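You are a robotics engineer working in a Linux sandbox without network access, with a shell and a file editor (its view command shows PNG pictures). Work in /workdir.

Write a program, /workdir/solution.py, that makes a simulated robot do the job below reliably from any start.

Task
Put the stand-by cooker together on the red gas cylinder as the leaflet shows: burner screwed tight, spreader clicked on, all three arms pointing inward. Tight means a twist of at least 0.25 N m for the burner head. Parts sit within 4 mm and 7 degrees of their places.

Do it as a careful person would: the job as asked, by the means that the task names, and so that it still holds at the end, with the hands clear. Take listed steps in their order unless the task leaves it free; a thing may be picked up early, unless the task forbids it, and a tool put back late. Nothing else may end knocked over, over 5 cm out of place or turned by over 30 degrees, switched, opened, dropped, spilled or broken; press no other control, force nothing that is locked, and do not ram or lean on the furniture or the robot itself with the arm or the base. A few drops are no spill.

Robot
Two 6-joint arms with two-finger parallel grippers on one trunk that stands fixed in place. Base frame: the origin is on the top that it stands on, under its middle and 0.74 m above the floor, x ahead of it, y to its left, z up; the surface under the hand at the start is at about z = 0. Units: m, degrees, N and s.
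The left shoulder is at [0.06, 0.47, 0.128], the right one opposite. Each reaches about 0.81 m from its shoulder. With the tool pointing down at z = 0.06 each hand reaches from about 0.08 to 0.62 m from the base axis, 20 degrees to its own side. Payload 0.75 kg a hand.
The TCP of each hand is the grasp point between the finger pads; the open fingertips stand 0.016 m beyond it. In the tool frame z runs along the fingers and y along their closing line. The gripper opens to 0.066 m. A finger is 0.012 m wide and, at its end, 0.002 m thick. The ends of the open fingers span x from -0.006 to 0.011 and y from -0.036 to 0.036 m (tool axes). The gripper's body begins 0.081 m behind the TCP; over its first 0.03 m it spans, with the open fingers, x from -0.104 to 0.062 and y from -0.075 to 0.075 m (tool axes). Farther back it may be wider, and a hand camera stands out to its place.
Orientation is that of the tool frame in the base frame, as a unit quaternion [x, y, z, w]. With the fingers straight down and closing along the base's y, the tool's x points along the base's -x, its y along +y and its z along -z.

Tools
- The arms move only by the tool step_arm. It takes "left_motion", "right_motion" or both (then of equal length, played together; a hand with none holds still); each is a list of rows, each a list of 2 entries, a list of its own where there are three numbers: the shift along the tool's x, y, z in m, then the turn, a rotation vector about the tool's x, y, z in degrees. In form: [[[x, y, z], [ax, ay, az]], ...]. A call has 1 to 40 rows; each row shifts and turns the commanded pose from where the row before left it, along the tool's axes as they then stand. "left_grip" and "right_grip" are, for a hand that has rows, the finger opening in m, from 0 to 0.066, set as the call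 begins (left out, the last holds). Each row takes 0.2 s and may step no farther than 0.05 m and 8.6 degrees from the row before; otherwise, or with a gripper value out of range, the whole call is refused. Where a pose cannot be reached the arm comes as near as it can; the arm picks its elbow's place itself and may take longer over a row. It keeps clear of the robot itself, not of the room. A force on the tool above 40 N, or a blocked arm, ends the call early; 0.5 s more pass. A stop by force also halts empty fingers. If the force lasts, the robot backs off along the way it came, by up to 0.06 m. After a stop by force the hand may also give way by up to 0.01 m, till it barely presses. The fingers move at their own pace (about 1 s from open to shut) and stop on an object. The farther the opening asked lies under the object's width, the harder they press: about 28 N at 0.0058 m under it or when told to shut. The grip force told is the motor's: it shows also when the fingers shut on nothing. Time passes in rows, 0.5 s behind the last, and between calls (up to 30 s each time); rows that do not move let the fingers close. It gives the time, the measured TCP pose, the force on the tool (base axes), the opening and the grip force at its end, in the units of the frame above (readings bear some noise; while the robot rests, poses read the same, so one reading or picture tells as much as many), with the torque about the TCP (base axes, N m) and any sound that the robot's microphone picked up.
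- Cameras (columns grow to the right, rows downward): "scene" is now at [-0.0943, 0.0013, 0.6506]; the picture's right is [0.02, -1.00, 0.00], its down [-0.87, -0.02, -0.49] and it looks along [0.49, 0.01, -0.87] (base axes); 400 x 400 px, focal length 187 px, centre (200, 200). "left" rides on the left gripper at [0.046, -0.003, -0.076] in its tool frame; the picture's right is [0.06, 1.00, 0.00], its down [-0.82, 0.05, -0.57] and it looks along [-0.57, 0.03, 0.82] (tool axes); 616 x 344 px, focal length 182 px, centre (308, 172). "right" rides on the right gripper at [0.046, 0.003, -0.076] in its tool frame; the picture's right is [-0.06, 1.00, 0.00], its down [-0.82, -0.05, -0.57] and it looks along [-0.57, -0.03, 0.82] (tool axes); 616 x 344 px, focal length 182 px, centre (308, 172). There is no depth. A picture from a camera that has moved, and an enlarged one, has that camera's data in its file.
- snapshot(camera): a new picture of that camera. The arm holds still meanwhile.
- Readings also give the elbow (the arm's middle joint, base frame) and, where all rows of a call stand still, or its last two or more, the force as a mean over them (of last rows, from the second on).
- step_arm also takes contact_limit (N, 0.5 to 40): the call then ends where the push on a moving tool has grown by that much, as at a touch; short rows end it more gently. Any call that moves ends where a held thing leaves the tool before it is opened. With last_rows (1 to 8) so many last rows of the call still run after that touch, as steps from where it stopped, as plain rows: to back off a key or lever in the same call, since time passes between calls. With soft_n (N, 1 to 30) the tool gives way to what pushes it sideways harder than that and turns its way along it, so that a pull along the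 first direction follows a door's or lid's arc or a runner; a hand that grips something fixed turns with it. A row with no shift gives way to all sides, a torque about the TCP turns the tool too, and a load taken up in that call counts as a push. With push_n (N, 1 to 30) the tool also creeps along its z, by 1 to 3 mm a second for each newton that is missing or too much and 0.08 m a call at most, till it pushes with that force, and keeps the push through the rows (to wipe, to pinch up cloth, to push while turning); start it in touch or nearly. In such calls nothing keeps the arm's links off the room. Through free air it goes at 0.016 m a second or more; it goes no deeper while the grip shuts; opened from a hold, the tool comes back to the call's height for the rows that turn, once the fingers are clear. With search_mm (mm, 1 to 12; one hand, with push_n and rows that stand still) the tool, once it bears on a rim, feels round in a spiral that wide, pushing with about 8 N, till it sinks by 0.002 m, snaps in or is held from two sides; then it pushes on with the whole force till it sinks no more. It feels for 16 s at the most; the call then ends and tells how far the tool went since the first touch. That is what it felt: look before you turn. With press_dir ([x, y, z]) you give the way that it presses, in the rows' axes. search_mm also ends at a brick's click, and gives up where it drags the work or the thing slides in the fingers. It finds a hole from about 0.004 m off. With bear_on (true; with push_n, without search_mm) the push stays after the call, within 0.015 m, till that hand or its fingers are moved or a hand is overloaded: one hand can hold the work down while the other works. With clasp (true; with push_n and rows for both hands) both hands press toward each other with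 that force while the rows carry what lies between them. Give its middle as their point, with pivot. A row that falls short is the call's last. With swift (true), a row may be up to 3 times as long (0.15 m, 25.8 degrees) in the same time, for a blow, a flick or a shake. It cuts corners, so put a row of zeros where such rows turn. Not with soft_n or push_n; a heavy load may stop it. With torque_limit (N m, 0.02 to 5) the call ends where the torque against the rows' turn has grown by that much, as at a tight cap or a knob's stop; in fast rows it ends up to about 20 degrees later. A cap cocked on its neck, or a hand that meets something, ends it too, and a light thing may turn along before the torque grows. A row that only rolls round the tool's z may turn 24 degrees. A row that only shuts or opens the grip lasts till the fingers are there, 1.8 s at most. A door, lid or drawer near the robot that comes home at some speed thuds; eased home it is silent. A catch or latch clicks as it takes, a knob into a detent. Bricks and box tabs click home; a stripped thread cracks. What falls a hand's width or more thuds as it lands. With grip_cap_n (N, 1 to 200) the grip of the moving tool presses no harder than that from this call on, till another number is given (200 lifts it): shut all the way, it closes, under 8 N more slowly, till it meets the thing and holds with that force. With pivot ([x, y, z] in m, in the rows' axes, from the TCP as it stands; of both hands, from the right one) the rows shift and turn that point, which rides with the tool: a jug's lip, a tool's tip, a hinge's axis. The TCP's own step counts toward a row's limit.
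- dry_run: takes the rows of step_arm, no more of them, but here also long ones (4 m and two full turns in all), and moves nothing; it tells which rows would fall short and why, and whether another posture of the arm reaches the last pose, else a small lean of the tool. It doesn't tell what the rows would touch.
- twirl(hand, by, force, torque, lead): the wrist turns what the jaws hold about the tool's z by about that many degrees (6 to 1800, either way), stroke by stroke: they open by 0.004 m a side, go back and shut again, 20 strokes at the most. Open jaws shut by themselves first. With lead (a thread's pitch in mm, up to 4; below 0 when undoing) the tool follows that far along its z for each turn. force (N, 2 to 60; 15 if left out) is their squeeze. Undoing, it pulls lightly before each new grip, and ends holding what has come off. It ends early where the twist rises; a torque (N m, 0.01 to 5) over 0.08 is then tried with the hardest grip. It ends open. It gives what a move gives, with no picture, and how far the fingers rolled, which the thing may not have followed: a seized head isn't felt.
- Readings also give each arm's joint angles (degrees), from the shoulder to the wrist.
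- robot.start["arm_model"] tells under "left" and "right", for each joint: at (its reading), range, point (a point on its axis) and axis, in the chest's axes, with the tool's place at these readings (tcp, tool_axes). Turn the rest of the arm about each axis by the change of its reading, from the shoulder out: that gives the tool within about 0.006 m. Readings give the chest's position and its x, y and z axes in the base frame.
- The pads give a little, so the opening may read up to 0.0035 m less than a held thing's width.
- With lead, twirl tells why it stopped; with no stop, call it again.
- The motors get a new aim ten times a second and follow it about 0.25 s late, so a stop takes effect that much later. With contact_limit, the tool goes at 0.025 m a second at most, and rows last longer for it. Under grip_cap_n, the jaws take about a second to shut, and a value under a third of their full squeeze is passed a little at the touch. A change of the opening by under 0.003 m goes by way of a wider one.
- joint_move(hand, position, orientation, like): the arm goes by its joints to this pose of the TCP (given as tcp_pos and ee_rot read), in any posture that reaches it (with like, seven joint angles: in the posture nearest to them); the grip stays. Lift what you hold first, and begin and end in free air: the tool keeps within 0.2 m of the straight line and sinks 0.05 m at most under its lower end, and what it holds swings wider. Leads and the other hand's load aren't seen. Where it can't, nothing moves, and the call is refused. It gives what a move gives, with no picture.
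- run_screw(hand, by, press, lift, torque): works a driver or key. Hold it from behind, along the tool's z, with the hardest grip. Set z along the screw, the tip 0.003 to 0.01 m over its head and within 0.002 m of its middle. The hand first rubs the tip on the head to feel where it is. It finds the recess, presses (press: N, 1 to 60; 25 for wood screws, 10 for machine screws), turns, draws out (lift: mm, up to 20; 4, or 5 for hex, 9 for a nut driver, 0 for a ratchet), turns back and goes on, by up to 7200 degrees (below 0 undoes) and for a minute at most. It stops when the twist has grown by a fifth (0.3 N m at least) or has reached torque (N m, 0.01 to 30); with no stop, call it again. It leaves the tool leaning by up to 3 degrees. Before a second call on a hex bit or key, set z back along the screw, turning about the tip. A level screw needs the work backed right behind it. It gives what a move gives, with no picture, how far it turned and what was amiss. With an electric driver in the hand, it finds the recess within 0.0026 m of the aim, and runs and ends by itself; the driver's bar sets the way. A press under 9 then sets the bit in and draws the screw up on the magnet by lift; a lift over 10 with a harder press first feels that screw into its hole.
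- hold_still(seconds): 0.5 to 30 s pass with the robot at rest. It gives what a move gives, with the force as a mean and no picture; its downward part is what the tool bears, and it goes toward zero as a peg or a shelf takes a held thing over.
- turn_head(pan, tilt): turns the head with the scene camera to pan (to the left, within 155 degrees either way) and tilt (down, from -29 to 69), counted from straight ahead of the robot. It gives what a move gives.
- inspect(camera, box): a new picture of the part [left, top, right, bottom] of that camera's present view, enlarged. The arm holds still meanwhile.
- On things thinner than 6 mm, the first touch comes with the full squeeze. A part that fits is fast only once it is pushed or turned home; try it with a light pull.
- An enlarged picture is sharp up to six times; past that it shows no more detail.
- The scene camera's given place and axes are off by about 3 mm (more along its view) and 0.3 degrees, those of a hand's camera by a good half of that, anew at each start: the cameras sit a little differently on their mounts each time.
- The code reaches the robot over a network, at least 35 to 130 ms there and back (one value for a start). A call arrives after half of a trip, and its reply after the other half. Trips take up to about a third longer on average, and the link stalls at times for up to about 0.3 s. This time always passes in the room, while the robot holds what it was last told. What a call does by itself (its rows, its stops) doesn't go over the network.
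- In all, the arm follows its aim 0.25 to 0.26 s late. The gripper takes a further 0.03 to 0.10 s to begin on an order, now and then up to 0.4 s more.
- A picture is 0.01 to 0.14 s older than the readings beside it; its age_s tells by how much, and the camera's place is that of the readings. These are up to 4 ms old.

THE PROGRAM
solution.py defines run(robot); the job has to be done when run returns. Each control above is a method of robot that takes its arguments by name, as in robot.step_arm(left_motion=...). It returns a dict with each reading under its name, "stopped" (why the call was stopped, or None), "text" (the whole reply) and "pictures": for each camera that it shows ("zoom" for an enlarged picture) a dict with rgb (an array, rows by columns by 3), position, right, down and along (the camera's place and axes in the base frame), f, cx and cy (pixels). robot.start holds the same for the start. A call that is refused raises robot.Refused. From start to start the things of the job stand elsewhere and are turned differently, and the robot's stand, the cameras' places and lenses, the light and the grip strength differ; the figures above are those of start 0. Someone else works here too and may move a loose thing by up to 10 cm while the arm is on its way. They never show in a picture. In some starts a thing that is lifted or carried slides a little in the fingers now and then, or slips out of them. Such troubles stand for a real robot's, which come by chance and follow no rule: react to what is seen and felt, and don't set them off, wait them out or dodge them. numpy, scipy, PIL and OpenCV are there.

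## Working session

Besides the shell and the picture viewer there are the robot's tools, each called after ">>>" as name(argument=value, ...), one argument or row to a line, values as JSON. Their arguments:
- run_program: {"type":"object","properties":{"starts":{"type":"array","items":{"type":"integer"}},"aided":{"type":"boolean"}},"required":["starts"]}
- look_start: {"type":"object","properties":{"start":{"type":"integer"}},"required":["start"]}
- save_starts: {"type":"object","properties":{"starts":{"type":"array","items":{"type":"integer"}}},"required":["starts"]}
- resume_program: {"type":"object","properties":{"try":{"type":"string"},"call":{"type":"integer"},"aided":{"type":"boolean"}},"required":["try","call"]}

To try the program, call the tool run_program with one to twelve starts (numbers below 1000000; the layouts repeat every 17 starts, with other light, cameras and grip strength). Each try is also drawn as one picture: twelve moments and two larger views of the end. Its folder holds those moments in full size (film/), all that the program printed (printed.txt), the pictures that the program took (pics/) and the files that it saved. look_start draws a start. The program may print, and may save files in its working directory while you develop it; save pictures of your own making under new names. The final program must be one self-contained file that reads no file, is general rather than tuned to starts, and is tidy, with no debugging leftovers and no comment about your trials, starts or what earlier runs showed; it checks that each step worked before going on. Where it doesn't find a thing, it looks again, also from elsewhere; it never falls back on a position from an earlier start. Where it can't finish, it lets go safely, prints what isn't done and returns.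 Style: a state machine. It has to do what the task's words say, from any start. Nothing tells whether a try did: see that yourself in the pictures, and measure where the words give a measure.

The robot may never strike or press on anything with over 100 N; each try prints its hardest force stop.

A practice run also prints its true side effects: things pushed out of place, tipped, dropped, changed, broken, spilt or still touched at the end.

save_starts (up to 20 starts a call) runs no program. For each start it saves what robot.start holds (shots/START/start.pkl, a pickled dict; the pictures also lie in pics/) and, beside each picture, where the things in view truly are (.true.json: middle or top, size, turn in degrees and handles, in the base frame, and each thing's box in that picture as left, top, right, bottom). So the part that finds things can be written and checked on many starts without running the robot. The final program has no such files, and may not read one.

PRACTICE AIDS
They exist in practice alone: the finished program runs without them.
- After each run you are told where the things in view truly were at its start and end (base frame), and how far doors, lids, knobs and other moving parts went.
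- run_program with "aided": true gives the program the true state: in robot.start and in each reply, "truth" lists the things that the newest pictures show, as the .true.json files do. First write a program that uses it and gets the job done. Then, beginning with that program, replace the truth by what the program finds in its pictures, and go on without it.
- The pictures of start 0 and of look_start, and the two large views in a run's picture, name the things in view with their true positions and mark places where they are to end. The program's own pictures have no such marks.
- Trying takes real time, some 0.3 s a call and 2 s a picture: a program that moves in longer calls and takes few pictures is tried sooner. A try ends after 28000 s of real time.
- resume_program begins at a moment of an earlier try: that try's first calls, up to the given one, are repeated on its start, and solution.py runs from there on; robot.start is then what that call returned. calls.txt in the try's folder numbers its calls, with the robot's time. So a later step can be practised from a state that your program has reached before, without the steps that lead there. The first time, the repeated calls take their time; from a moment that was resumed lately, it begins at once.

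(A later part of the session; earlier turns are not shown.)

```bash
cd /workdir/dev; cat p60_hand.py p70_plan.py
```

```text
# ---------------------------------------------------------------------------- the hands

class Setback(Exception):
    """A step did not go as it should."""


def zoom_box(pixels, size, margin=6):
    """The part of a picture, of the picture's proportions, that takes in these pixels."""
    low, high = np.clip(pixels.min(0) - margin, 0, size), np.clip(pixels.max(0) + margin, 0, size)
    span = size * np.clip(((high - low) / size).max(), 1 / 6, 1)
    corner = np.clip((low + high - span) / 2, 0, size - span)
    return [int(round(v)) for v in (*corner, *(corner + span))]


class HeadCamera:
    """The camera on the pole."""

    def __init__(self, robot):
        self.robot, self.body, self.whole = robot, Body(Shape(), np.eye(4)), None

    def face(self, pan, tilt):
        self.robot.turn_head(pan=pan, tilt=tilt)
        self.body.place(np.eye(4))
        picture = self.robot.snapshot(camera='scene')['pictures']['scene']
        self.whole = View(picture, self.body, camera_pose(picture))

    def correct(self, thing):
        """Shifts the camera along its view, with a thing that it has found, till that stands on the table."""
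        along = self.whole.camera[:3, 2]
        change = pose(-along * thing.T[2, 3] / along[2])
        self.body.place(change @ self.body.T)
        thing.place(change @ thing.T)

    def view(self, points):
        box = zoom_box(self.whole.project(points), self.whole.size)
        picture = self.robot.inspect(camera='scene', box=box)['pictures']['zoom']
        return View(picture, self.body, camera_pose(picture))


class Hand:
    """One arm with its gripper and camera.  Poses are true ones; joint angles are as they are read."""

    TRIM_DOUBT = np.array([1.5, 1.0, 1.0, 2.5, 2.0, 3.5, 1.0, 1.0, 2.0, 8.0, 8.0, 1.5])
    PARK = np.array([5.0, -37, 102, 0, 114, 5])
    STRETCHED = 24  # the least bend of the elbow
    STUCK = 0.06  # a joint isn't asked to move by fewer degrees
    LAGS = np.array([[-0.1, -1.7, -0.75, -0.25, -0.3, -0.2], [0.2, -0.4, 0.3, 0.25, 0.3, 0.2]])  # aim less reading, going down and up
    LAG_DOUBT = np.array([0.3, 1.0, 0.7, 0.5, 0.5, 0.4])

    def __init__(self, robot, name):
        self.robot, self.name, self.reply = robot, name, robot.start
        self.linkage = Linkage(robot.start['arm_model'][name], robot.start['chest position'])
        self.trim = np.zeros(12)  # joint offsets (degrees), shifts of tool and base (mm)
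        self.lags = self.LAGS.copy()
        self.aim, self.adrift, self.parked, self.snapped = self.reading, True, False, False
        self.picture = robot.start['pictures'][name]
        self.mount = self.read_mount = inv(self.reading) @ camera_pose(self.picture)
        self.body = Body(None, self.pose)

    def value(self, key):
        return self.reply[f'{self.name}_{key}']

    @property
    def reading(self):
        return pose(self.value('tcp_pos'), Rotation.from_quat(self.value('ee_rot')).as_rotvec())

    @property
    def joints(self):
        return self.linkage.inverse(self.reading)

    @property
    def pose(self):
        return self.pose_at(self.joints)

    @property
    def twist(self):
        """The torque with which the wrist turns what it holds."""
        return -np.dot(self.value('moment'), self.pose[:3, 2])

    def pose_at(self, q, trim=None):
        trim = self.trim if trim is None else trim
        return pose(trim[9:] * MM) @ self.linkage.forward(q + trim[:6]) @ pose(trim[6:9] * MM)

    def joints_for(self, T):
        return self.linkage.inverse(pose(-self.trim[9:] * MM) @ T @ pose(-self.trim[6:9] * MM)) - self.trim[:6]

    def joints_near(self, T):
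        """Joint angles for a tool pose; if that lies too far out, the tool leans about its TCP till it is in reach."""
        axis = unit(np.cross(T[:3, 2], T[:3, 3] - self.linkage.shoulder))
        q = self.joints_for(np.array([about(T[:3, 3], pose(rotvec=axis * a * DEG)) @ T for a in np.arange(0, 25, 0.5)]))
        return q[np.argmax(np.minimum(q[:, 2], self.STRETCHED))]

    def balls_at(self, q, balls):
        """Where the forearm and some balls that ride on the tool are, for rows of joint angles."""
        elbow, wrist, T = self.linkage.links(q + self.trim[:6])
        riders = (balls[:, :3] + self.trim[6:9] * MM) @ np.swapaxes(T[..., :3, :3], -1, -2) + T[..., None, :3, 3]
        forearm = wrist[..., None, :] + np.linspace(0.12, 1, 7)[:, None] * (elbow - wrist)[..., None, :]
        centres = np.concatenate([riders, forearm], -2) + self.trim[9:] * MM
        radii = np.broadcast_to(np.r_[balls[:, 3], np.full(7, 0.036)][:, None], centres.shape[:-1] + (1,))
        return np.concatenate([centres, radii], -1)

    # ---- seeing

    def view(self, points=None):
        """A new picture, enlarged round the points if some are given."""
        if points is None:
            picture = self.robot.snapshot(camera=self.name)['pictures'][self.name]
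        else:
            whole = View(self.picture, self.body, self.mount)
            box = zoom_box(whole.project(points), whole.size)
            picture = self.robot.inspect(camera=self.name, box=box)['pictures']['zoom']
        self.body.shape = make_fingers(self.value('width'))
        return View(picture, self.body, self.mount)

    def calibrate(self, looks, body):
        """Learns how the hand truly stands from (view, joint angles) pairs that show a body and the open fingers.

        Gives the worst miss (mm) that remains."""
        fingers = Body(self.body.shape, np.eye(4), (2, 0.1))
        for view, _ in looks:
            view.carrier, view.mount = Body(None, np.eye(4)), self.read_mount
        fit([(view, fingers) for view, _ in looks], spreads=(3, 2, 1.5, 1, 0.5, 0.3))
        self.mount = inv(fingers.T) @ self.read_mount
        fixes, centre, self.trim = [], apply(body.T, body.shape.middle), 0 * self.trim

        def misses(trim, pairs):
            errors = [self.pose_at(q, trim) @ inv(T) for q, T in pairs]
            return np.ravel([np.r_[(apply(E, centre) - centre) / MM, rotvec(E) / DEG / 0.3] for E in errors])

        def solve(pairs):
            trim = least_squares(lambda t: np.r_[t / self.TRIM_DOUBT, misses(t, pairs)], self.trim).x
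            return np.abs(misses(trim, pairs)).max(), trim

        for view, q in looks:
            view.carrier, view.mount = Body(fingers.shape, self.pose_at(q), (10, 4)), self.mount
            if orient(view, body, [view.carrier]) > 0.45:
                fixes.append((q, view.carrier.T))
                self.trim = solve(fixes)[1]
        miss, trim = solve(fixes) if len(fixes) > 2 else (np.inf, 0 * self.trim)
        if miss > 3 and len(fixes) > 3:
            miss, trim = min(map(solve, itertools.combinations(fixes, 3)), key=lambda result: result[0])
        self.trim = trim
        self.body.T = self.pose
        return miss

    # ---- moving

    def call(self, control, **arguments):
        self.reply = getattr(self.robot, control)(**arguments)
        self.body.T = self.pose
        self.snapped |= bool(re.search('heard.*(snap|click)', self.reply['text']))
        return self.reply['stopped']

    def play(self, aims, grip=None, **options):
        """Commands these poses, a row each; tells why the arm stopped early, if it did."""
        rows = []
        for T in aims:
            count = int(max(np.array(gap(self.aim, T)) / (0.048, 8.4))) + 1
            for k in range(count):
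                D = inv(self.aim) @ between(self.aim, T, 1 / (count - k))
                rows.append([D[:3, 3].tolist(), (rotvec(D) / DEG).tolist()])
                self.aim = self.aim @ pose(D[:3, 3], rotvec(D))
        if grip is not None:
            options[f'{self.name}_grip'] = grip
        for first in range(0, len(rows), 40):
            stopped = self.call('step_arm', **{f'{self.name}_motion': rows[first:first + 40]}, **options)
            if stopped or 'push_n' in options:
                self.aim, self.adrift = self.led(self.joints) if stopped else self.reading, True
                return stopped
        return None

    def rest(self, rows=3, **options):
        return self.play([self.aim] * rows, **options)

    def grip(self, width):
        self.rest(1, grip=width)
        return self.value('width')

    def resync(self):
        """Sets the commanded pose outright, as it isn't known exactly after a touch."""
        self.call('joint_move', hand=self.name, position=self.aim[:3, 3].tolist(), like=list(self.value('joint angles')),
                  orientation=Rotation.from_matrix(self.aim[:3, :3]).as_quat().tolist())
        self.adrift = False

    def load(self, q):
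        """By how much each joint's lag is to be scaled: the shoulder's grows with the reach."""
        reach = np.linalg.norm((self.linkage.links(q)[1] - self.linkage.shoulder)[:2])
        return np.array([1, max(reach / 0.4, 0.3), 1, 1, 1, 1])

    def led(self, q, way=0):
        """The aim that takes the joints to some angles, each coming down (-1), up (1) or from either side."""
        return self.linkage.forward(q + self.load(q) * (self.lags.mean(0) + way * (self.lags[1] - self.lags[0]) / 2))

    def glide(self, route, stride, pause=1, learn=False, **options):
        """Moves evenly along joint waypoints, leading each joint by the lag that its friction causes."""
        before = self.joints
        route = np.array([before, *route])
        fine = np.vstack([before, *(np.linspace(a, b, 21)[1:] for a, b in zip(route, route[1:]))])
        tools = self.linkage.forward(fine)
        turned = Rotation.from_matrix(np.swapaxes(tools[:-1, :3, :3], 1, 2) @ tools[1:, :3, :3]).magnitude() / DEG
        shifted = np.linalg.norm(np.diff(tools[:, :3, 3], axis=0), axis=1)
        effort = np.r_[0, np.cumsum(np.maximum(shifted / stride, turned / 7.0) + 1e-9)]
        count = int(np.ceil(effort[-1])) + 1
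        paces = np.cumsum(np.r_[0.5, np.ones(count - 2), 0.5]) * effort[-1] / (count - 1)
        aims, stuck, way = [], before, np.zeros(6)
        for q in np.array([np.interp(paces, effort, column) for column in fine.T]).T:
            moves = np.abs(q - stuck) > self.STUCK
            way, stuck = np.where(moves, np.sign(q - stuck), way), np.where(moves, q, stuck)
            aims.append(self.led(q, way))
        self.parked = False
        stopped = self.play(aims + aims[-1:] * pause, **options)
        if learn and not stopped:
            after, goal = self.joints, route[-1]
            for j in np.nonzero(way)[0]:
                side, moved = int(way[j] > 0), abs(after[j] - before[j]) > 0.05
                change = goal[j] - after[j] if moved else way[j] * np.clip(abs(goal[j] - after[j]), 0.12, 0.4)
                self.lags[side, j] += 0.5 * change
            self.lags = np.clip(self.lags, self.LAGS - self.LAG_DOUBT, self.LAGS + self.LAG_DOUBT)
        return stopped

    def follow(self, route, stride=0.035, pause=3, **options):
        stopped = self.glide(route, stride, pause, learn=True, **options)
        if stopped:
            raise Setback(f'the {self.name} hand was stopped: {stopped}')

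    def trace(self, poses):
        """Joint waypoints through some poses, as far as the joints' limits allow."""
        q = np.unwrap([self.joints, *map(self.joints_near, poses)], period=360, axis=0)[1:]
        return np.clip(q, *(self.linkage.limits + [3, -3]).T)

    def straight(self, T):
        return self.trace([between(self.pose, T, share) for share in (0.25, 0.5, 0.75, 1)])

    def line(self, T, stride=0.008):
        self.follow(self.straight(T), stride)
        if gap(self.pose, T)[0] > 0.014:
            raise Setback(f'the {self.name} hand is held up')

    def slopes(self, point):
        """How far a degree of each joint moves a point of the tool."""
        q = self.joints
        return (self.pose_at(q + 0.1 * np.eye(6)) - self.pose_at(q))[:, :3] @ np.r_[point, 1] / 0.1

    def centre(self, point, target, within, tries=6):
        """Brings a point of the tool over a target, mostly by the joints that stick the least."""
        for _ in range(tries):
            miss = target - apply(self.pose, point)
            level = abs(miss[2]) < 1.5 * MM
            if level and np.linalg.norm(miss[:2]) < within:
                return
            ease, axes = ([1, 0, 0.1, 0.8, 1.5, 0], 2) if level else ([1, 0.5, 0.1, 0.8, 1.5, 0], 3)
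            change = ease * (np.linalg.pinv(self.slopes(point).T[:axes] * ease, 0.02) @ miss[:axes])
            self.follow([self.joints + change], 0.004, pause=2)

    def dip(self, point, depth):
        """Lowers a point of the tool by the shoulder alone, so that no other joint breaks loose."""
        first = self.linkage.inverse(self.aim)
        last = first.copy()
        last[1] = self.joints[1] - depth / self.slopes(point)[1, 2] + self.lags[1, 1] * self.load(first)[1]
        stopped = self.play(self.linkage.forward(np.vstack([np.linspace(first, last, 6)[1:], last, last])))
        if stopped:
            raise Setback(f'the {self.name} hand was stopped: {stopped}')


# ---------------------------------------------------------------------------- finding a way

class Room:
    """What a hand has to keep clear of: bodies, and a floor that stands for all low things.

    Bare points (the fingers, what they hold) may be given a lower floor than balls."""

    FAR, FLOOR = 0.05, 0.045

    def __init__(self, bodies, floor=FLOOR):
        self.floor = floor
        self.blocks = [(body.world @ T, *sizes) for body in bodies for T, *sizes in body.shape.blocks]

    def clearance(self, balls):
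        """The least distance to anything, for each set of balls."""
        flat = balls.reshape(-1, 4)
        least = np.minimum(flat[:, 2] - np.where(flat[:, 3] > 0, self.FLOOR, self.floor), self.FAR + flat[:, 3])
        x, y = np.ascontiguousarray(flat[:, :2].T)
        for T, half, r, wall in self.blocks:
            reach = np.abs(T[:2, :3]) @ (half + [r, r, 0]) + self.FAR + 0.036
            near = np.nonzero((np.abs(x - T[0, 3]) < reach[0]) & (np.abs(y - T[1, 3]) < reach[1]))[0]
            a, b, c = (np.abs(apply(inv(T), flat[near, :3])) - half).T
            side = np.hypot(np.maximum(a, 0), np.maximum(b, 0)) + np.minimum(np.maximum(a, b), 0) - r
            side = np.maximum(side, -side - wall)
            distance = np.hypot(np.maximum(side, 0), np.maximum(c, 0)) + np.minimum(np.maximum(side, c), 0)
            least[near] = np.minimum(least[near], distance)
        return (least - flat[:, 3]).reshape(balls.shape[:-1]).min(-1)


def strain(q):
    """How ill a posture suits fine work: 0 for a good one, infinite past the joints' limits."""
    shoulder, elbow, roll, pitch, spin = (q[..., j] for j in range(1, 6))
    excess = [(65 - elbow) / 18, (pitch - 112) / 8, (35 - pitch) / 10, (np.abs(roll) - 65) / 25, (np.abs(spin) - 150) / 15]
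    allowed = ((elbow > Hand.STRETCHED) & (elbow < 150) & (shoulder > -75) & (shoulder < 85) & (pitch > 12) & (pitch < 123)
               & (np.abs(roll) < 125) & (np.abs(spin) < 171))
    return np.where(allowed, (np.maximum(excess, 0) ** 2).sum(0), np.inf)


def crowding(clearance, wanted=0.016):
    """The cost of working so near to other things."""
    return np.where(clearance > 2.5 * MM, (np.maximum(wanted - clearance, 0) / 0.006) ** 2, np.inf)


def find_route(start, goal, clearance, margin=0.02):
    """Joint waypoints from start to goal that keep a margin, or as much of it as the ends allow."""
    weights = np.array([8, 8, 6, 3, 3, 1.5]) * MM  # about how far a degree moves the hand

    def length(a, b):
        return np.linalg.norm((a - b) * weights, axis=-1)

    ends = clearance(np.array([start, goal]))

    def free(a, b):
        q = np.linspace(a, b, int(length(a, b) / 0.015) + 2)
        needed = np.minimum(np.minimum(ends[0] + 0.15 * length(q, start), ends[1] + 0.15 * length(q, goal)) - 3 * MM, margin)
        return (clearance(q) >= needed).all()

    if free(start, goal):
        return [goal]
    dice = np.random.default_rng(0)
    for spread in (0.5, 1.0, 1.5, 2.0):
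        shares = np.clip(dice.uniform(-0.3, 1.3, (160, 1)), 0, 1)
        vias = start + shares * (goal - start) + spread * (dice.normal(size=(160, 6)) * [8, 10, 12, 8, 12, 10] - [0, 14, 0, 0, 0, 0])
        vias = vias[np.isfinite(strain(vias))]
        vias = vias[clearance(vias) > margin]
        firsts = [v for v in vias[np.argsort(length(vias, start))[:40]] if free(start, v)]
        lasts = [v for v in vias[np.argsort(length(vias, goal))[:40]] if free(v, goal)]
        pairs = sorted(itertools.product(firsts, lasts), key=lambda p: length(start, p[0]) + length(*p) + length(p[1], goal))
        for a, b in pairs[:60]:
            if free(a, b):
                return [a, b, goal]
    raise Setback('no free way was found')


def looking(point, distance, yaw, lean):
    """A tool pose whose camera has a point at this distance, in the clear beyond the fingertips."""
    return pose(point) @ downward(yaw, lean) @ shift(0.24 * distance - 0.046, 0, 0.076 - distance)
```

```bash
cd /workdir/dev; cat p80_scene.py
```

```text
# ---------------------------------------------------------------------------- the things of the job

def spun(T, step, span=360):
    return [turn('z', a) @ T for a in range(0, span, step)]


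def around(reach, step, rise=0.0):
    """Shifts across the table, and up and down by a rise."""
    return grid((reach, step), (reach, step), (rise, 2 * step))


class Thing(Body):
    """Something to be found.

    rests are the poses in which it may stand or lie at the origin; sway (degrees) and heave (mm) tell how
    far it may seem to be off them.  It is sought in steps of step over the region (middle, half sides);
    the likeness sure will do if there is no better one, and one that is higher by lead ends the search."""

    name, make, rests, sway, heave, step = '', None, [np.eye(4)], (0.3, 0.3, 3), 0, 0.005
    region, sure, lead = ((0.35, 0.08), (0.34, 0.45)), 0.5, 0.0
    strayed = False  # whether it has been lost from a hand or from its place

    def __init__(self, T=np.eye(4), parent=None):
        super().__init__(type(self).make(), T, parent=parent)
        self.known = False

    @property
    def located(self):
        """Whether it is known where this is, or what it sits on; a thing in a hand doesn't count."""
        return getattr(self.chain[-1], 'known', False)

    @property
    def in_the_way(self):
        """Whether to keep clear of it: a big thing that has been lost may well be about where it was."""
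        return self.located or isinstance(self.chain[-1], (Cylinder, Holder)) and self.chain[-1].strayed

    @property
    def resting(self):
        """The pose to be expected, without the lean and height that a hand's errors lend it."""
        top = apply(self.T, [0, 0, 0.14])
        return shift(*top[:2]) @ turn('z', heading(self.T[:3, 0]))

    @property
    def stances(self):
        """The poses that a close look has to try."""
        return [self.resting]

    def rests_near(self, T):
        """Its rests, with their middles over that of a pose."""
        middle = self.shape.middle
        return [pose((apply(T, middle) - apply(R, middle)) * [1, 1, 0]) @ R for R in self.rests]


class Leaflet(Thing):
    name, make, sway, sure, step = 'leaflet', make_leaflet, (0.2, 1, 2), 0.5, 0.01
    rests = [turn('z', a) for a in range(-15, 16, 3)]


class Tray(Thing):
    name, make, sway, step, region = 'tray', make_tray, (0.2, 0.2, 2), 0.008, ((0.39, 0.53), (0.15, 0.2))
    rests = [turn('z', a) for a in range(-12, 13, 3)]


class Cylinder(Thing):
    name, make, heave, sure = 'cylinder', make_cylinder, 4, 0.54

    @property
    def rests(self):
        return spun(turn('z', heading(self.T[:3, 0]) - 60), 5, 120)


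class Socket(Thing):
    name, make, sure = 'socket', make_socket, 0.56


class Holder(Thing):
    name, make, rests, sure = 'arm holder', make_holder, spun(np.eye(4), 8), 0.58


class Part(Thing):
    """Something to be mounted.

    grasps are (cost, tool pose) pairs, which may be turned by any of spins; those of infinite cost serve
    only to lay it elsewhere.  The fingers come opened to opening, read within widths when they hold, and
    let go by opening to parting.
    entry, release and seat are the heights of its foot over the cylinder's bottom where it meets what
    takes it, where it is let go and where it ends; play (mm, degrees) is how loosely it sits there."""

    spins, lifts, step, lead = spun(np.eye(4), 10), (0.06,), 0.004, 0.1
    grasps, opening, widths, parting = [], 0.066, (0, 0), 0.066
    entry, release, seat, play = 0, 0, 0, (0.3, 0.5)
    tall = 0.0  # how much farther than usual it reaches up between the fingers
    slide = 0.012  # how far it can slide in the fingers
    aside = 0.0  # how far it has to be held aside for the cylinder to be seen
    crown = 0.0  # the height of the top on which it can be pressed home
    pressed = False  # whether that has been tried since it was set on

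    @property
    def stances(self):
        return [self.T, *self.rests_near(self.T)]

    @property
    def poised(self):
        """Its pose; if it sits loosely on something, the upright one in the middle of its play."""
        if self.parent is None:
            return self.T
        return self.parent.world @ pose(self.T[:3, 3]) @ turn('z', heading(self.T[:3, 0]))

    def backed(self, tools, share=1.0):
        """Tool poses drawn back along the fingers till these are clear of the part, or by a share of that."""
        tools, way = tools.copy(), tools[..., :3, 2]
        tools[..., :3, 3] -= share * way * (0.05 + self.tall * way[..., 2:] ** 4)
        return tools


class Shield(Part):
    name, make, sway, sure = 'wind shield', make_shield, (1, 1, 0), 0.48
    grasps = [((lean / 20) ** 2, shift(-0.055, 0, 0.028) @ downward(90, lean) @ shift(z=-0.008)) for lean in range(-30, 31, 10)]
    opening, widths, parting, aside = 0.026, (0.0008, 0.006), 0.018, 0.09
    entry, release, seat, play = 0.178, 0.160, 0.158, ((1, 1, 0.3), 0.5)


class Head(Part):
    name, make, sway, sure = 'burner head', make_head, (5, 5, 0), 0.47
    rests = [shift(z=0.002)] + spun(shift(z=0.0255) @ turn('y', 78) @ shift(z=-0.037), 12)
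    widths, pitch = (0.046, 0.054), 0.0015
    entry, release, seat, play = 0.178, 0.167, 0.160, ((0.3, 0.3, 1.5), 0.5)

    @staticmethod
    def grasp(lean):
        return shift(z=0.047) @ downward(0, lean) @ shift(z=-0.005)

    @property
    def grasps(self):
        return [(((lean - 15) / 25) ** 2 if abs(lean) < 75 else np.inf, self.grasp(lean)) for lean in range(-110, 111, 10)]


class Spreader(Part):
    name, make, rests, sway, sure, step = 'flame spreader', make_spreader, [shift(z=0.004)], (8, 8, 0), 0.55, 0.003
    grasps = [((lean / 20) ** 2, shift(z=0.009) @ downward(0, lean) @ shift(-0.002, 0, -0.0115 - abs(lean) * 0.08 * MM))
              for lean in range(-30, 31, 10)]
    opening, widths, parting = 0.058, (0.037, 0.046), 0.056
    entry, release, seat, crown = 0.2235, 0.2165, 0.2165, 0.0116


class Arm(Part):
    name, make, sway, sure = 'pot support arm', make_arm, (1.5, 1.5, 3), 0.55
    rests = [T for side in (-90, 90) for T in spun(shift(z=0.004) @ turn('x', side) @ shift(z=-0.07), 8)]
    spins, lifts, tall, slide = [np.eye(4)], (0.012, 0.03, 0.06), 0.028, 0.045
    # By its flat sides; by its edges, clear of its bar; by the fingertips if it lies.  The camera keeps its foot in sight.
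    grasps = [((height - 60) / 12 + (lean / 45) ** 2, shift(z=height * MM) @ downward(0, lean))
              for height in (60, 66, 72) for lean in (0, 10, 20, 30, 40)]
    grasps += [(1 + (lean / 45) ** 2, shift(z=height * MM) @ downward(yaw, lean) @ shift(7 * MM)) for yaw in (-90, 90)
               for height, lean in ((71, 35), (70, 42), (76, 42), (70, 50), (77, 50), (70, 57))]
    grasps += [(4, shift(z=0.054) @ downward(yaw, lean) @ shift(z=-0.013)) for yaw in (-90, 90) for lean in (58, 64, 70)]
    grasps += [(np.inf, shift(z=height * MM) @ downward(yaw, lean) @ shift(z=-0.013)) for yaw in (-90, 90)
               for height in (40, 62, 84) for lean in (-115, -90, -65, 65, 90, 115)]
    opening, widths, parting = 0.021, (0.005, 0.0115), 0.017
    entry, release, seat, play, crown = 0.158, 0.137, 0.128, (0.4, 1), 0.115


SOCKETS = [turn('z', 120 * k) @ shift(0.075) @ turn('z', 180) for k in range(3)]
SLOTS = [shift(0, y, 0.015) @ turn('y', 1) for y in (-0.055, 0, 0.055)]


class Turned(Setback):
    """A part lies otherwise than it seemed from afar."""


class Lost(Setback):
    """A thing is not where it was."""

    def __init__(self, thing):
        super().__init__(f'the {thing.name} is not where it was')
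        self.thing = thing


class Scene:
    """Where the things are, and the looks that tell."""

    TILES = [np.array(list(itertools.product((0.03, 0.62), ys, (0, 0.05)))) for ys in ((0.04, 0.5), (-0.33, 0.14))]

    def __init__(self):
        self.stand = Body(make_stand(), np.eye(4))
        self.leaflet, self.tray, self.cylinder, self.holder = Leaflet(), Tray(), Cylinder(), Holder()
        self.shield, self.head, self.spreader = Shield(), Head(), Spreader()
        self.arms = [Arm(parent=self.holder).expect(T, Arm.play) for T in SLOTS]
        self.sockets = [Socket(T, self.cylinder) for T in SOCKETS]
        self.parts = [self.shield, self.head, self.spreader, *self.arms]
        self.things = [self.leaflet, self.cylinder, self.holder, *self.parts, *self.sockets, self.tray]
        self.mounted, self.tight, self.clicked = [], False, False

    def arm_at(self, base, T):
        return next((arm for arm in self.arms if arm.parent is base and np.linalg.norm((arm.T - T)[:2, 3]) < 0.02), None)

    def socket_at(self, place):
        return min(self.sockets, key=lambda socket: gap(socket.T, place))

    def place_of(self, part):
        """The place on the cylinder that a part has."""
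        return self.socket_at(part.T).T if part in self.arms else np.eye(4)

    def lose(self, thing):
        """Notes that it is no longer known where a thing is."""
        thing.place(thing.world, None)
        thing.known, thing.strayed = False, True
        self.mounted = [part for part in self.mounted if part is not thing]

    def family(self, thing):
        """A thing and what sits on it."""
        return [other for other in self.things if thing in other.chain]

    def others(self, thing=None):
        """The known things that are neither this one, nor on it, nor in a hand."""
        return [other for other in self.things if thing not in other.chain and other.located]

    def room(self, without=None, floor=Room.FLOOR):
        return Room([self.stand, *(thing for thing in self.things if thing.in_the_way and without not in thing.chain)], floor)

    def cast(self, view, without=()):
        """The bodies that may hide something in a view."""
        return [view.carrier, *(thing for thing in self.others() + self.held if thing not in without)]

    def whole(self, thing, members=None):
        """The shape of a thing together with what sits on it, or of some of these, in the thing's frame."""
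        shape = Shape(thing.shape.hue)
        for member in members or self.family(thing):
            shape.add(member.shape, inv(thing.world) @ member.world)
        return shape

    def spot(self, thing, camera, views):
        """Seeks a thing where it last was, then all over the table in some views; tells whether it is found."""
        shape, others, room = self.whole(thing), [camera.body, *self.others(thing)], self.room(thing, floor=-1)
        doubt, found = ((4, 4, thing.heave), thing.sway), []

        def free(places):
            return room.clearance((np.pad(places[:, :2], ((0, 0), (0, 2))) + [0, 0, 0.015, 0])[:, None]) > 0.012

        def matches(view, poses, shifts, step):
            results = sweep(view, shape, poses, shifts, step, doubt, others, level=True)
            return [(likeness * min(1.0, view.bared(guess, others) / 0.6), guess) for likeness, guess in results
                    if free(apply(guess.T, [shape.middle]))[0]]

        def guesses():
            if thing.known:
                yield thing.world
            (x, y), (a, b) = thing.region
            places = grid((a, thing.step), (b, thing.step), (0, 1)) + [x, y, 0]
            for view in views:
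                results = matches(view, thing.rests, places[free(places)], thing.step)
                middles = np.array([apply(guess.T, shape.middle) for _, guess in results])
                for k in leaders([likeness - 0.55 * thing.sure for likeness, _ in results] or [0], middles, 0.02, 2):
                    yield results[k][1].T

        for T in guesses():
            view = camera.view(margin(apply(T, shape.corners), 0.015))
            found += matches(view, thing.rests_near(T), around(0.02, thing.step / 2), thing.step / 2)
            if best(found)[0] > thing.sure + thing.lead:
                break
        likeness, guess = best(found)
        if likeness > thing.sure:
            thing.place(guess.T, None)
            thing.known = True
        return likeness > thing.sure

    def recall(self, part, camera):
        """Seeks a strayed part in the holder and on the cylinder; tells whether it is found."""
        berths = [(self.cylinder, np.eye(4))]
        if part in self.arms:
            berths = [(self.holder, T @ shift(z=-part.seat)) for T in SLOTS] + [(self.cylinder, T) for T in SOCKETS]
        for base, place in berths:
            if base.known and not self.arm_at(base, place):
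                part.place(base.world @ place @ shift(z=part.seat), base)
                view = camera.view(margin(apply(part.world, part.shape.corners), 0.02))
                if self.fathom(view, part, place) > part.sure:
                    return True
        self.lose(part)
        return False

    def sight(self, hand, thing, reach=0.02):
        """Finds a thing again with a hand's camera, near where it was."""
        view = hand.view(margin(apply(thing.world, thing.shape.corners), reach))
        likeness, guess = best(sweep(view, self.whole(thing), thing.stances, around(reach, 0.002, 0.008), 0.002,
                                     (3, thing.sway), self.cast(view, self.family(thing)), 8))
        if likeness < 0.45:
            raise Lost(thing)
        thing.place(guess.T)
        if thing is self.cylinder:
            self.swivel(view)

    def swivel(self, view):
        """Finds out from its sockets whether the cylinder has been turned."""
        cylinder, riders = self.cylinder, self.sockets + [arm for arm in self.arms if arm.parent is self.cylinder]
        shape, others = self.whole(cylinder, riders), self.cast(view, riders)
        poses = [cylinder.T @ turn('z', a) for a in range(-24, 25)]
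        likeness, guess = best(sweep(view, shape, poses, around(MM, MM), 1.5 * MM, (0.7, (0.1, 0.1, 1)), others, 3))
        if likeness > max(Socket.sure, view.match(Body(shape, cylinder.T), others) + 0.15):
            cylinder.place(guess.T)

    @property
    def held(self):
        return [thing for thing in self.things if thing.parent not in (None, *self.things)]

    def refine(self, views, doubts, spreads=(1.2, 0.8, 0.5, 0.3)):
        """Fits things, with what sits on them, to views from one place; gives each one's best match."""
        members = [member for thing in doubts for member in self.family(thing)]
        others = self.cast(views[0])
        for thing, doubt in doubts.items():
            thing.expect(thing.T, doubt)
        fit([(view, member) for view in views for member in members], others, spreads, trust=0.15)
        for thing in doubts:
            thing.expect(thing.T)
        return {member: max(view.match(member, others, 25) for view in views) for member in members}

    def seek(self, view, thing, frame, poses, shifts, doubt, wary=0.0):
        """Finds a thing that may have shifted; a frame on it is tried at some poses and shifts.  Gives its likeness.

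        A new pose has to fit better than the old one; the more wary, the better for each mm and degree."""
        shape, others = Shape(thing.shape.hue).add(thing.shape, inv(frame)), self.cast(view, self.family(thing))
        stayed = Body(shape, thing.world @ frame, doubt)
        fit([(view, stayed)], others, (1, 0.7, 0.5, 0.3), trust=0.15)
        options = [(view.likeness(stayed, others), stayed), *sweep(view, shape, poses, shifts, MM, doubt, others, 4)]
        odds = [likeness - 0.08 * (body is not stayed) - wary * np.dot(gap(stayed.T, body.T), (1 / MM, 1)) for likeness, body in options]
        likeness, found = options[np.argmax(odds)]
        thing.place(found.T @ inv(frame))
        return likeness

    def gauge(self, view, part, grasp):
        """Finds how a part sits in the fingers, where it may have slid or swung."""
        tool = part.world @ grasp
        across = unit(np.cross(tool[:3, 1], UP))
        down = np.cross(tool[:3, 1], across)
        shifts = (grid((0.008, MM), (part.slide / 2 + 0.004, MM)) + [0, part.slide / 2 - 0.004]) @ [across, down]
        poses = [tool @ turn('y', a) for a in range(-24, 25, 2)]
        return self.seek(view, part, grasp, poses, shifts, ((1.5, 0.4, 1.5), (0.7, 2, 0.7)), wary=0.004)

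    def fathom(self, view, part, place):
        """Finds how deep a part sits in its place."""
        depth = (part.entry - part.seat) / 2
        middle = part.parent.world @ place @ shift(z=part.seat + depth)
        return self.seek(view, part, np.eye(4), [middle], grid((0.002, MM), (0.002, MM), (depth + 0.002, MM)), (1, 1))

    def hoisted(self, view, height):
        """Whether the holder has come up with an arm that was raised by some height."""
        holder, start = self.holder, self.holder.T
        shifts = grid((0.004, MM), (0.004, MM), (height / 2, MM))
        likeness = self.seek(view, holder, np.eye(4), [shift(z=height / 2) @ start], shifts, (1.5, 1.5))
        rise = holder.T[2, 3] - start[2, 3]
        holder.place(start)
        return likeness > 0.5 and rise > 6 * MM

    def sheathed(self, view, arm):
        """Whether an arm's foot is hidden, as it is inside a socket."""
        eye = apply(inv(arm.world), view.camera[:3, 3])
        pixels = view.project(apply(arm.world, unit(eye * [1, 1, 0]) * 3 * MM + np.outer([2, 3, 4, 5], UP) * MM))
        return not view.holds(pixels).all() or sample(view.tint(GREY_HUE), pixels).mean() < 0.5

    def seated(self, part, loose):
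        """Whether a part on the cylinder sits as it should, or, if it may be loose, as it should when just let go."""
        off = inv(self.place_of(part)) @ part.T
        highest = (part.release if loose and part is self.head else part.seat) + 4.5 * MM
        upright = np.linalg.norm(off[:2, 3]) < 3 * MM and angle(off[:3, 2], UP) < 6
        return upright and off[2, 3] < highest and (part is not self.spreader or self.clicked)

    def mount(self, part):
        part.expect(self.place_of(part) @ shift(z=part.T[2, 3] if part is self.head else part.seat), part.play)
        if part not in self.mounted:
            self.mounted.append(part)


def margin(points, width):
    """Points that take in some others with a margin."""
    return np.vstack([points[::5] + width * way for way in (*np.eye(3), *-np.eye(3))])


def best(results):
    return max(results, key=lambda result: result[0], default=(0.0, None))
```

```bash
cd /workdir/dev; cat p90_moves.py; cat xlog.py
```

```text
# ---------------------------------------------------------------------------- choosing grasps and postures

Move = namedtuple('Move', 'hand part spin grasp place')
HOVER = 0.025  # how far over its place a carried part halts
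RELAY = 25  # the cost of laying a part down on its way, to take it anew; such a move has no place


class Planner:
    """Chooses the hand, grasp and posture for each step."""

    def __init__(self, scene, hands):
        self.scene, self.hands = scene, hands
        self.shunned = []  # tool poses at which something went wrong

    def cost(self, hand, tools, weights, room, width, slack=0.0):
        """The cost of passing through some tool poses, for many choices of each."""
        q = hand.joints_for(np.stack(tools, -3))
        cost = (strain(q) * weights).sum(-1)
        fine = np.isfinite(cost)
        if fine.any():
            cost[fine] += crowding(room.clearance(hand.balls_at(q[fine], hand_balls(width))).min(-1) + slack)
        for bad in self.shunned:
            away, across = tools[0][..., :2, 3] - bad[:2, 3], np.cross(tools[0][..., :3, 1], bad[:3, 1])
            cost += 2 * np.exp(-dot(away, away) / 0.06 ** 2 - dot(across, across) / 0.25)
        return cost

    def taking(self, hand, part, tools, room):
        stops = [tools, part.backed(tools, 0.5), part.backed(tools), shift(z=part.lifts[-1]) @ tools]
        return self.cost(hand, stops, [0.5, 0.1, 0.1, 0.2], room, part.opening)

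    def placing(self, hand, part, tools, room, slack=0.0):
        """tools are the poses that would hold the part at the height of the cylinder's bottom."""
        entry, low, over = (shift(z=z) @ tools for z in (part.entry, part.release - MM, part.entry + HOVER))
        return self.cost(hand, [entry, low, over, part.backed(low)], [0.8, 0.2, 0.1, 0.1], room, part.parting, slack)

    def places(self, part):
        """Where on the cylinder a part may go."""
        if not isinstance(part, Arm):
            return np.array(part.spins)
        return np.array([T for T in SOCKETS if not self.scene.arm_at(self.scene.cylinder, T)])

    def moves(self, part, T):
        """(cost, move) pairs for mounting a part that stands or lies at T."""
        room, options = self.scene.room(part, floor=-0.01), []
        costs, grasps = (np.array(column) for column in zip(*part.grasps))
        spins, places = np.array(part.spins), self.places(part)
        for hand in self.hands:
            takes = self.taking(hand, part, T @ spins @ grasps[:, None], room)
            puts = self.placing(hand, part, self.scene.cylinder.resting @ places @ grasps[:, None], room)
            for cost, grasp, take, put in zip(costs, grasps, takes, puts):
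                move = Move(hand, part, spins[take.argmin()], grasp, places[put.argmin()])
                options += [(take.min() + cost + put.min(), move), (take.min() + RELAY, move._replace(place=None))]
        return options

    def move(self, part):
        return cheapest(self.moves(part, part.world), f'no hand can take the {part.name}')

    def onward(self, move):
        """The move with the best place for the part as it now sits in the hand, or with none."""
        if move.place is None:
            return move
        places = self.places(move.part)
        tools = self.scene.cylinder.resting @ places @ inv(move.part.T)
        costs = self.placing(move.hand, move.part, tools, self.scene.room(), slack=4 * MM)
        if isinstance(move.part, Arm):
            costs += 1000 * np.array([gap(T, move.place)[0] for T in places])
        return move._replace(place=places[costs.argmin()] if np.isfinite(costs.min()) else None)

    def pressing(self, part):
        """The move whose grasp sets the shut fingertips on the top of a part that sits on the cylinder."""
        leans = np.repeat([0, 10, 20, 30], 24)
        grasps = np.array([shift(z=part.crown) @ downward(15 * k, lean) @ shift(-0.003, 0, -0.0165) for k, lean in enumerate(leans)])
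        tools, room, place = part.poised @ grasps, self.scene.room(part), self.scene.place_of(part)
        options = [(cost, Move(hand, part, np.eye(4), grasp, place)) for hand in self.hands for cost, grasp in
                   zip(self.cost(hand, [tools, part.backed(tools)], [1, 0.1], room, 0.02, 6 * MM) + (leans / 15) ** 2, grasps)]
        return cheapest(options, f'no hand can press the {part.name} home')

    def lookout(self, move):
        """A posture near its place from which the held part leaves the cylinder in sight."""
        hand, part = move[:2]
        C, over = self.scene.cylinder.resting, shift(z=part.entry + HOVER) @ inv(part.T)
        last = hand.joints_for(C @ move.place @ over)
        if not part.aside:
            return last
        tools = C @ np.array(part.spins) @ shift(part.aside) @ over
        q = hand.joints_for(tools)
        costs = self.cost(hand, [tools], [0.3], self.scene.room(), part.parting) + np.abs(q - last) @ [3, 3, 3, 1, 1, 0.3] / 50
        return cheapest(zip(costs, q), 'the cylinder cannot be seen past the part')

    def laying(self, hand, part):
        """The tool pose that lays a held part on the free table before the robot, flat and handy for its next move."""
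        points = np.vstack([apply(part.T, part.shape.skin), [(0, 0, 0.02)]])
        tools, costs = [], []
        for yaw, lean in itertools.product(range(0, 360, 30), range(-60, 61, 10)):
            R = downward(yaw, lean)
            R[:3, 3] = -apply(R @ part.T, part.shape.middle) * [1, 1, 0] + (2 * MM - apply(R, points)[:, 2].min()) * UP
            for place in grid((0.08, 0.04), (0.2, 0.04), (0, 1)) + [0.2, 0.05, 0]:
                tools.append(pose(place) @ R)
                costs.append(apply(R @ part.T, part.shape.middle)[2] / 0.003)
        tools, room = np.array(tools), self.scene.room(floor=-0.02)
        costs += self.cost(hand, [tools, shift(z=0.06) @ tools], [0.5, 0.1], room, part.opening)
        middles = (tools @ part.T @ np.r_[part.shape.middle, 1]) * [1, 1, 0, 0] + [0, 0, 0.01, 0]
        costs += crowding(self.scene.room(floor=-1).clearance(middles[:, None]) - 0.04, 0.01)
        unlike = leaders(1 / (1 + costs), np.c_[middles[:, :2] / 0.2, tools[:, :3, 1]], 0.5, 30)
        options = [(costs[k] + min([2 * RELAY] + [cost for cost, _ in self.moves(part, tools[k] @ part.T)]), tools[k]) for k in unlike]
        return cheapest(options, f'there is no room to lay the {part.name} down')

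    def arm_move(self):
        """The first move of the cheapest way to fill the sockets; an arm may change hands by way of a socket."""
        scene, sample = self.scene, self.scene.arms[0]
        C = scene.cylinder.resting
        arms = [scene.arm_at(scene.cylinder, T) for T in SOCKETS]
        arms += [arm for arm in scene.arms if arm.located and arm not in arms]
        spots = [C @ T @ shift(z=sample.seat) for T in SOCKETS] + [arm.world for arm in arms[3:]]
        fixed = [scene.stand] + [thing for thing in scene.others() if thing not in scene.arms]
        costs, grasps = (np.array(column) for column in zip(*(pair for pair in sample.grasps if np.isfinite(pair[0]))))
        queue, order = [(0.0, 0, frozenset(k for k, arm in enumerate(arms) if arm), None)], itertools.count(1)
        held = {k for k, arm in enumerate(arms) if arm and arm.parent is scene.holder}
        ends = {k for k in held if abs(arms[k].T[1, 3]) > 0.02}  # the holder, with no other arm in it, tends to cling to these
        reached = {}
        while queue and frozenset(range(3)) not in reached:
            so_far, _, taken, first = heapq.heappop(queue)
            if taken in reached:
                continue
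            reached[taken] = (so_far - 1000 * sum(k < 3 for k in taken), first)
            for source, hand in itertools.product(taken, self.hands):
                room = Room(fixed + [Body(sample.shape, spots[k]) for k in taken - {source}], -0.003)
                take = costs + self.taking(hand, sample, spots[source] @ grasps, room)
                if taken & ends == taken & held == {source}:
                    take += 6
                for goal in set(range(3)) - taken if np.isfinite(take).any() else ():
                    total = 4 + take + self.placing(hand, sample, C @ SOCKETS[goal] @ grasps, room)
                    move = first or Move(hand, arms[source], np.eye(4), grasps[total.argmin()], SOCKETS[goal])
                    if np.isfinite(total.min()):
                        heapq.heappush(queue, (so_far + total.min(), next(order), taken - {source} | {goal}, move))
        return cheapest(reached.values(), '') or self.move(arms[-1] or sample)

    def stroke(self):
        """The best way to turn the mounted head: a hand, a grasp, and the headings at which a stroke begins and ends."""
        head, options = self.scene.head, []
        axis, headings = pose(self.scene.cylinder.resting[:3, 3] + head.seat * UP), np.arange(540, -540, -10)
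        spins = np.array([turn('z', a) for a in headings])
        for hand, lean in itertools.product(self.hands, (0, 8, 16, 24, 32)):
            grasp = head.grasp(lean)
            tools = axis @ spins @ grasp
            costs = 0.3 * self.cost(hand, [tools, shift(z=0.03) @ tools], [1, 0.01], self.scene.room(head), head.opening)
            q = hand.joints_for(tools)
            for first, count in itertools.product(range(36), range(6, 33, 2)):
                run = slice(first, first + count + 1)
                if np.abs(np.diff(q[run], axis=0)).max() < 25:
                    options.append((costs[run].mean() + lean / 8 + 25 / count, (hand, grasp, headings[run][0], headings[run][-1])))
        return cheapest(options, 'no hand can turn the burner head')

    def views(self, hand, thing, point, distance):
        """Postures from which a hand's camera has a point in sight: (cost, joint angles, direction), the best first."""
        tools = np.array([looking(point, distance, yaw, lean) for yaw in range(0, 360, 15) for lean in (0, 15, 30, 45)])
        q, eyes = hand.joints_for(tools), (tools @ hand.mount)[:, :3, 3]
        sights = point + np.linspace(0.3, 0.9, 8)[:, None] * (eyes - point)[:, None]
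        clear = np.minimum(self.scene.room().clearance(hand.balls_at(q, hand_balls(0.066))) - 0.035,
                           self.scene.room(thing).clearance(np.pad(sights, ((0, 0), (0, 0), (0, 1)))) - 0.01)
        costs = np.where(clear > 0, strain(q), np.inf)
        return [(costs[k], q[k], unit(eyes[k] - point)) for k in np.argsort(costs) if costs[k] < 5]


def cheapest(options, complaint):
    cost, choice = min(options, key=lambda option: option[0], default=(np.inf, None))
    if not np.isfinite(cost):
        raise Setback(complaint)
    return choice




# ======== dev logging (not part of the final program)
import pickle, time, traceback, functools
np.set_printoptions(precision=1, suppress=True, linewidth=200)
LOG = None
JOB = [None]
NCALL = [0]
def log(*a):
    global LOG
    if LOG is None: LOG = open('log.txt', 'w')
    print(*a, file=LOG, flush=True)
def v6(T): return np.r_[T[:3, 3] / MM, rotvec(T) / DEG]
NV = [0]
def show(view, bodies, name=''):
    im = cv2.resize(view.rgb, None, fx=1.3, fy=1.3, interpolation=cv2.INTER_CUBIC)
    for i, b in enumerate(bodies):
        rows = view.outline(b, [*bodies, view.carrier])
        for p in view.marks(b.world, rows)[0]:
            q = p * 1.3 - 0.5
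            if np.abs(q).max() < 1e4: cv2.circle(im, (int(q[0] * 16), int(q[1] * 16)), 13, [(0, 255, 0), (0, 255, 255), (255, 0, 255), (255, 255, 0)][i % 4], -1, cv2.LINE_AA, 4)
    NV[0] += 1
    cv2.imwrite(f'v{NV[0]:03d}_{name.replace(" ", "")}.jpg', im[..., ::-1], [cv2.IMWRITE_JPEG_QUALITY, 85])
    return f'v{NV[0]:03d}'
def snap(view, name):
    sc = JOB[0].scene
    tag = show(view, [t for t in sc.things if t.located or t.parent is not None and t.parent.parent is None and not isinstance(t.parent, Thing)], name)
    pickle.dump(dict(rgb=cv2.imencode('.png', view.rgb)[1], f=view.f, c=view.centre, carrier=view.carrier.world, mount=view.mount, width=JOB[0].hand.value('width'),
                     things=[(t.world, t.located, sc.things.index(t.parent) if t.parent in sc.things else None if t.parent is None else 'hand') for t in sc.things],
                     grasp=JOB[0].move and JOB[0].move.grasp), open(f'{tag}.pkl', 'wb'))
    return tag
def patch(cls, name):
    def deco(f):
        old = getattr(cls, name)
        @functools.wraps(old)
        def new(self, *a, **k): return f(old, self, *a, **k)
        setattr(cls, name, new)
    return deco
class Counting:
    def __init__(self, robot): self._r = robot
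    def __getattr__(self, n):
        f = getattr(self._r, n)
        if n in ('start', 'Refused') or not callable(f): return f
        def g(**k):
            NCALL[0] += 1
            r = f(**k)
            if 'truth' in r:
                for t in r['truth']: TRUTH[t['name']] = t
            return r
        return g
TRUTH = {}
@patch(Hand, 'call')
def _(old, h, control, **k):
    r = old(h, control, **k)
    extra = [l for l in h.reply['text'].split('\n') if 'heard' in l or 'push' in l or 'felt' in l]
    opts = {a: b for a, b in k.items() if a in ('contact_limit', 'torque_limit', 'push_n') or 'grip' in a}
    log(f"      #{NCALL[0]} {h.name[0]} {control[:4]}{len(k.get(h.name + '_motion', []))} {opts or ''} t={h.reply['t']:.0f} p={h.pose[:3, 3] / MM} F={np.array(h.value('ft_force'))} tw={h.twist:.2f} r={h.joints[5]:.1f} w={h.value('width') / MM:.1f} {(r or '')[:200]} {extra or ''}")
    return r
@patch(Hand, 'glide')
def _(old, h, route, *a, **k):
    q0 = h.joints; r = old(h, route, *a, **k)
    f = lambda v: ' '.join(f'{x:.2f}' for x in v)
    last = route[-2] if len(route) > 1 else q0
    log(f"        J {h.name[0]} {int(bool(r))} {int(bool(JOB[0].scene.held))} q {f(h.joints)} went {f(route[-1] - last)} lag {f(h.linkage.inverse(h.aim) - h.joints)} err {f(h.joints - route[-1])} mm {(h.pose - h.pose_at(route[-1]))[:3, 3] / MM}")
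    return r
for _n in 'survey calibrate search choose pick lift lay carry mate lower click release check screw wind tighten press finish recover give_up'.split():
    if hasattr(Job, _n):
        @patch(Job, _n)
        def _(old, job, *a, n=_n):
            m = job.move
            log(f"== {n} #{NCALL[0]} t={max(h.reply['t'] for h in job.hands):.0f} real={time.time() - T0[0]:.0f}" + (f" {m.hand.name} {m.part.name} grasp{v6(m.grasp)} place{m.place is not None and v6(m.place)}" if n in ('pick', 'mate', 'press') else ''))
            try: return old(job, *a)
            except Exception as e:
                log('!!', n, repr(e) if isinstance(e, Setback) else traceback.format_exc()); raise
@patch(Scene, 'spot')
def _(old, sc, thing, camera, views):
    r = old(sc, thing, camera, views); log('  spot', thing.name, r, v6(thing.world)); return r
_sweep = sweep
def sweep(view, shape, poses, shifts, step, *a, **k):
    t = time.time(); r = _sweep(view, shape, poses, shifts, step, *a, **k)
    log(f'     sweep {len(poses)}x{len(shifts)} {time.time() - t:.1f}s', [(round(float(m), 2), (b.T[:3, 3] / MM).round().tolist()) for m, b in r[:3]]); LASTVIEW[0] = view
    return r
LASTVIEW = [None]
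_orient = orient
def orient(view, body, *a, **k):
    T = view.carrier.T; r = _orient(view, body, *a, **k); log('   orient', round(r, 2), v6(inv(T) @ view.carrier.T), show(view, [body, view.carrier], 'orient')); return r
@patch(Hand, 'calibrate')
def _(old, h, looks, body):
    r = old(h, looks, body); log('  calibrated', h.name, round(r, 1), h.trim, 'mount', v6(h.mount @ inv(h.read_mount))); return r
@patch(Scene, 'sight')
def _(old, sc, hand, thing, *a, **k):
    T = thing.world
    try: return old(sc, hand, thing, *a, **k)
    finally: log('  sight', thing.name, v6(thing.world), 'moved', (thing.world - T)[:3, 3] / MM, snap(LASTVIEW[0], 'sight_' + thing.name))
@patch(Scene, 'refine')
def _(old, sc, views, doubts, *a, **k):
    before = [t.T for t in doubts]; r = old(sc, views, doubts, *a, **k)
    log('  refine', [f'{t.name[:4]} {v6(inv(B) @ t.T)}' for t, B in zip(doubts, before)], ' '.join(f'{t.name.split()[-1][:2]}{m * 100:.0f}' for t, m in r.items() if m), snap(views[-1], 'refine')); return r
LIKES = []
@patch(View, 'likeness')
def _(old, v, *a, **k):
    r = old(v, *a, **k); LIKES.append(r); return r
@patch(Scene, 'seek')
def _(old, sc, *a, **k):
    LIKES.clear(); r = old(sc, *a, **k)
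    if r != LIKES[0]: log('  JUMP', a[1].name, 'stay', round(LIKES[0], 2), 'to', round(r, 2))
    return r
@patch(Scene, 'gauge')
def _(old, sc, view, part, grasp):
    T = part.T @ grasp; r = old(sc, view, part, grasp); log('  gauge', round(r, 2), v6(T), '->', v6(part.T @ grasp), snap(view, 'gauge')); return r
@patch(Scene, 'fathom')
def _(old, sc, view, part, place):
    r = old(sc, view, part, place); log('  fathom', round(r, 2), v6(inv(place) @ part.T), snap(view, 'fathom')); return r
@patch(Scene, 'hoisted')
def _(old, sc, view, height):
    r = old(sc, view, height); log('  hoisted', r); return r
@patch(Scene, 'sheathed')
def _(old, sc, view, arm):
    r = old(sc, view, arm); log('  sheathed', r); return r
@patch(Scene, 'swivel')
def _(old, sc, view):
    T = sc.cylinder.T; old(sc, view); d = v6(inv(T) @ sc.cylinder.T)
    if abs(d[5]) > 0.01: log('  SWIVEL', d)
@patch(Scene, 'recall')
def _(old, sc, part, camera):
    r = old(sc, part, camera); log('  recall', part.name, r); return r
@patch(Job, 'look')
def _(old, job):
    r = old(job); log('  LOOK', r / MM, 'tilt', v6(inv(job.scene.cylinder.world @ job.move.place) @ job.move.part.world)[3:]); return r
T0 = [0]
Job.PATIENCE = 4
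def run(robot):
    robot = Counting(robot)
    if 'RESUME' in globals():
        robot.start = dict(robot.start, pictures={c: robot.snapshot(camera=c)['pictures'][c] for c in ('left', 'right')})
        if 'arm_model' not in robot.start: robot.start['arm_model'] = pickle.load(open('/workdir/shots/15/start.pkl', 'rb'))['arm_model']
    T0[0] = time.time(); JOB[0] = job = Job(robot)
    for name in globals().get('RESUME', ()):
        part = getattr(job.scene, name); part.parent = job.scene.cylinder; part.expect(shift(z=part.seat), part.play); job.scene.mounted.append(part)
        job.scene.tight |= name == 'head'
    try: job.run()
    except Exception: log(traceback.format_exc()); print('CRASH', traceback.format_exc()[-300:])
    finally: log('END', job.undone, dict(job.setbacks), f'real={time.time() - T0[0]:.0f} calls={NCALL[0]}')
```

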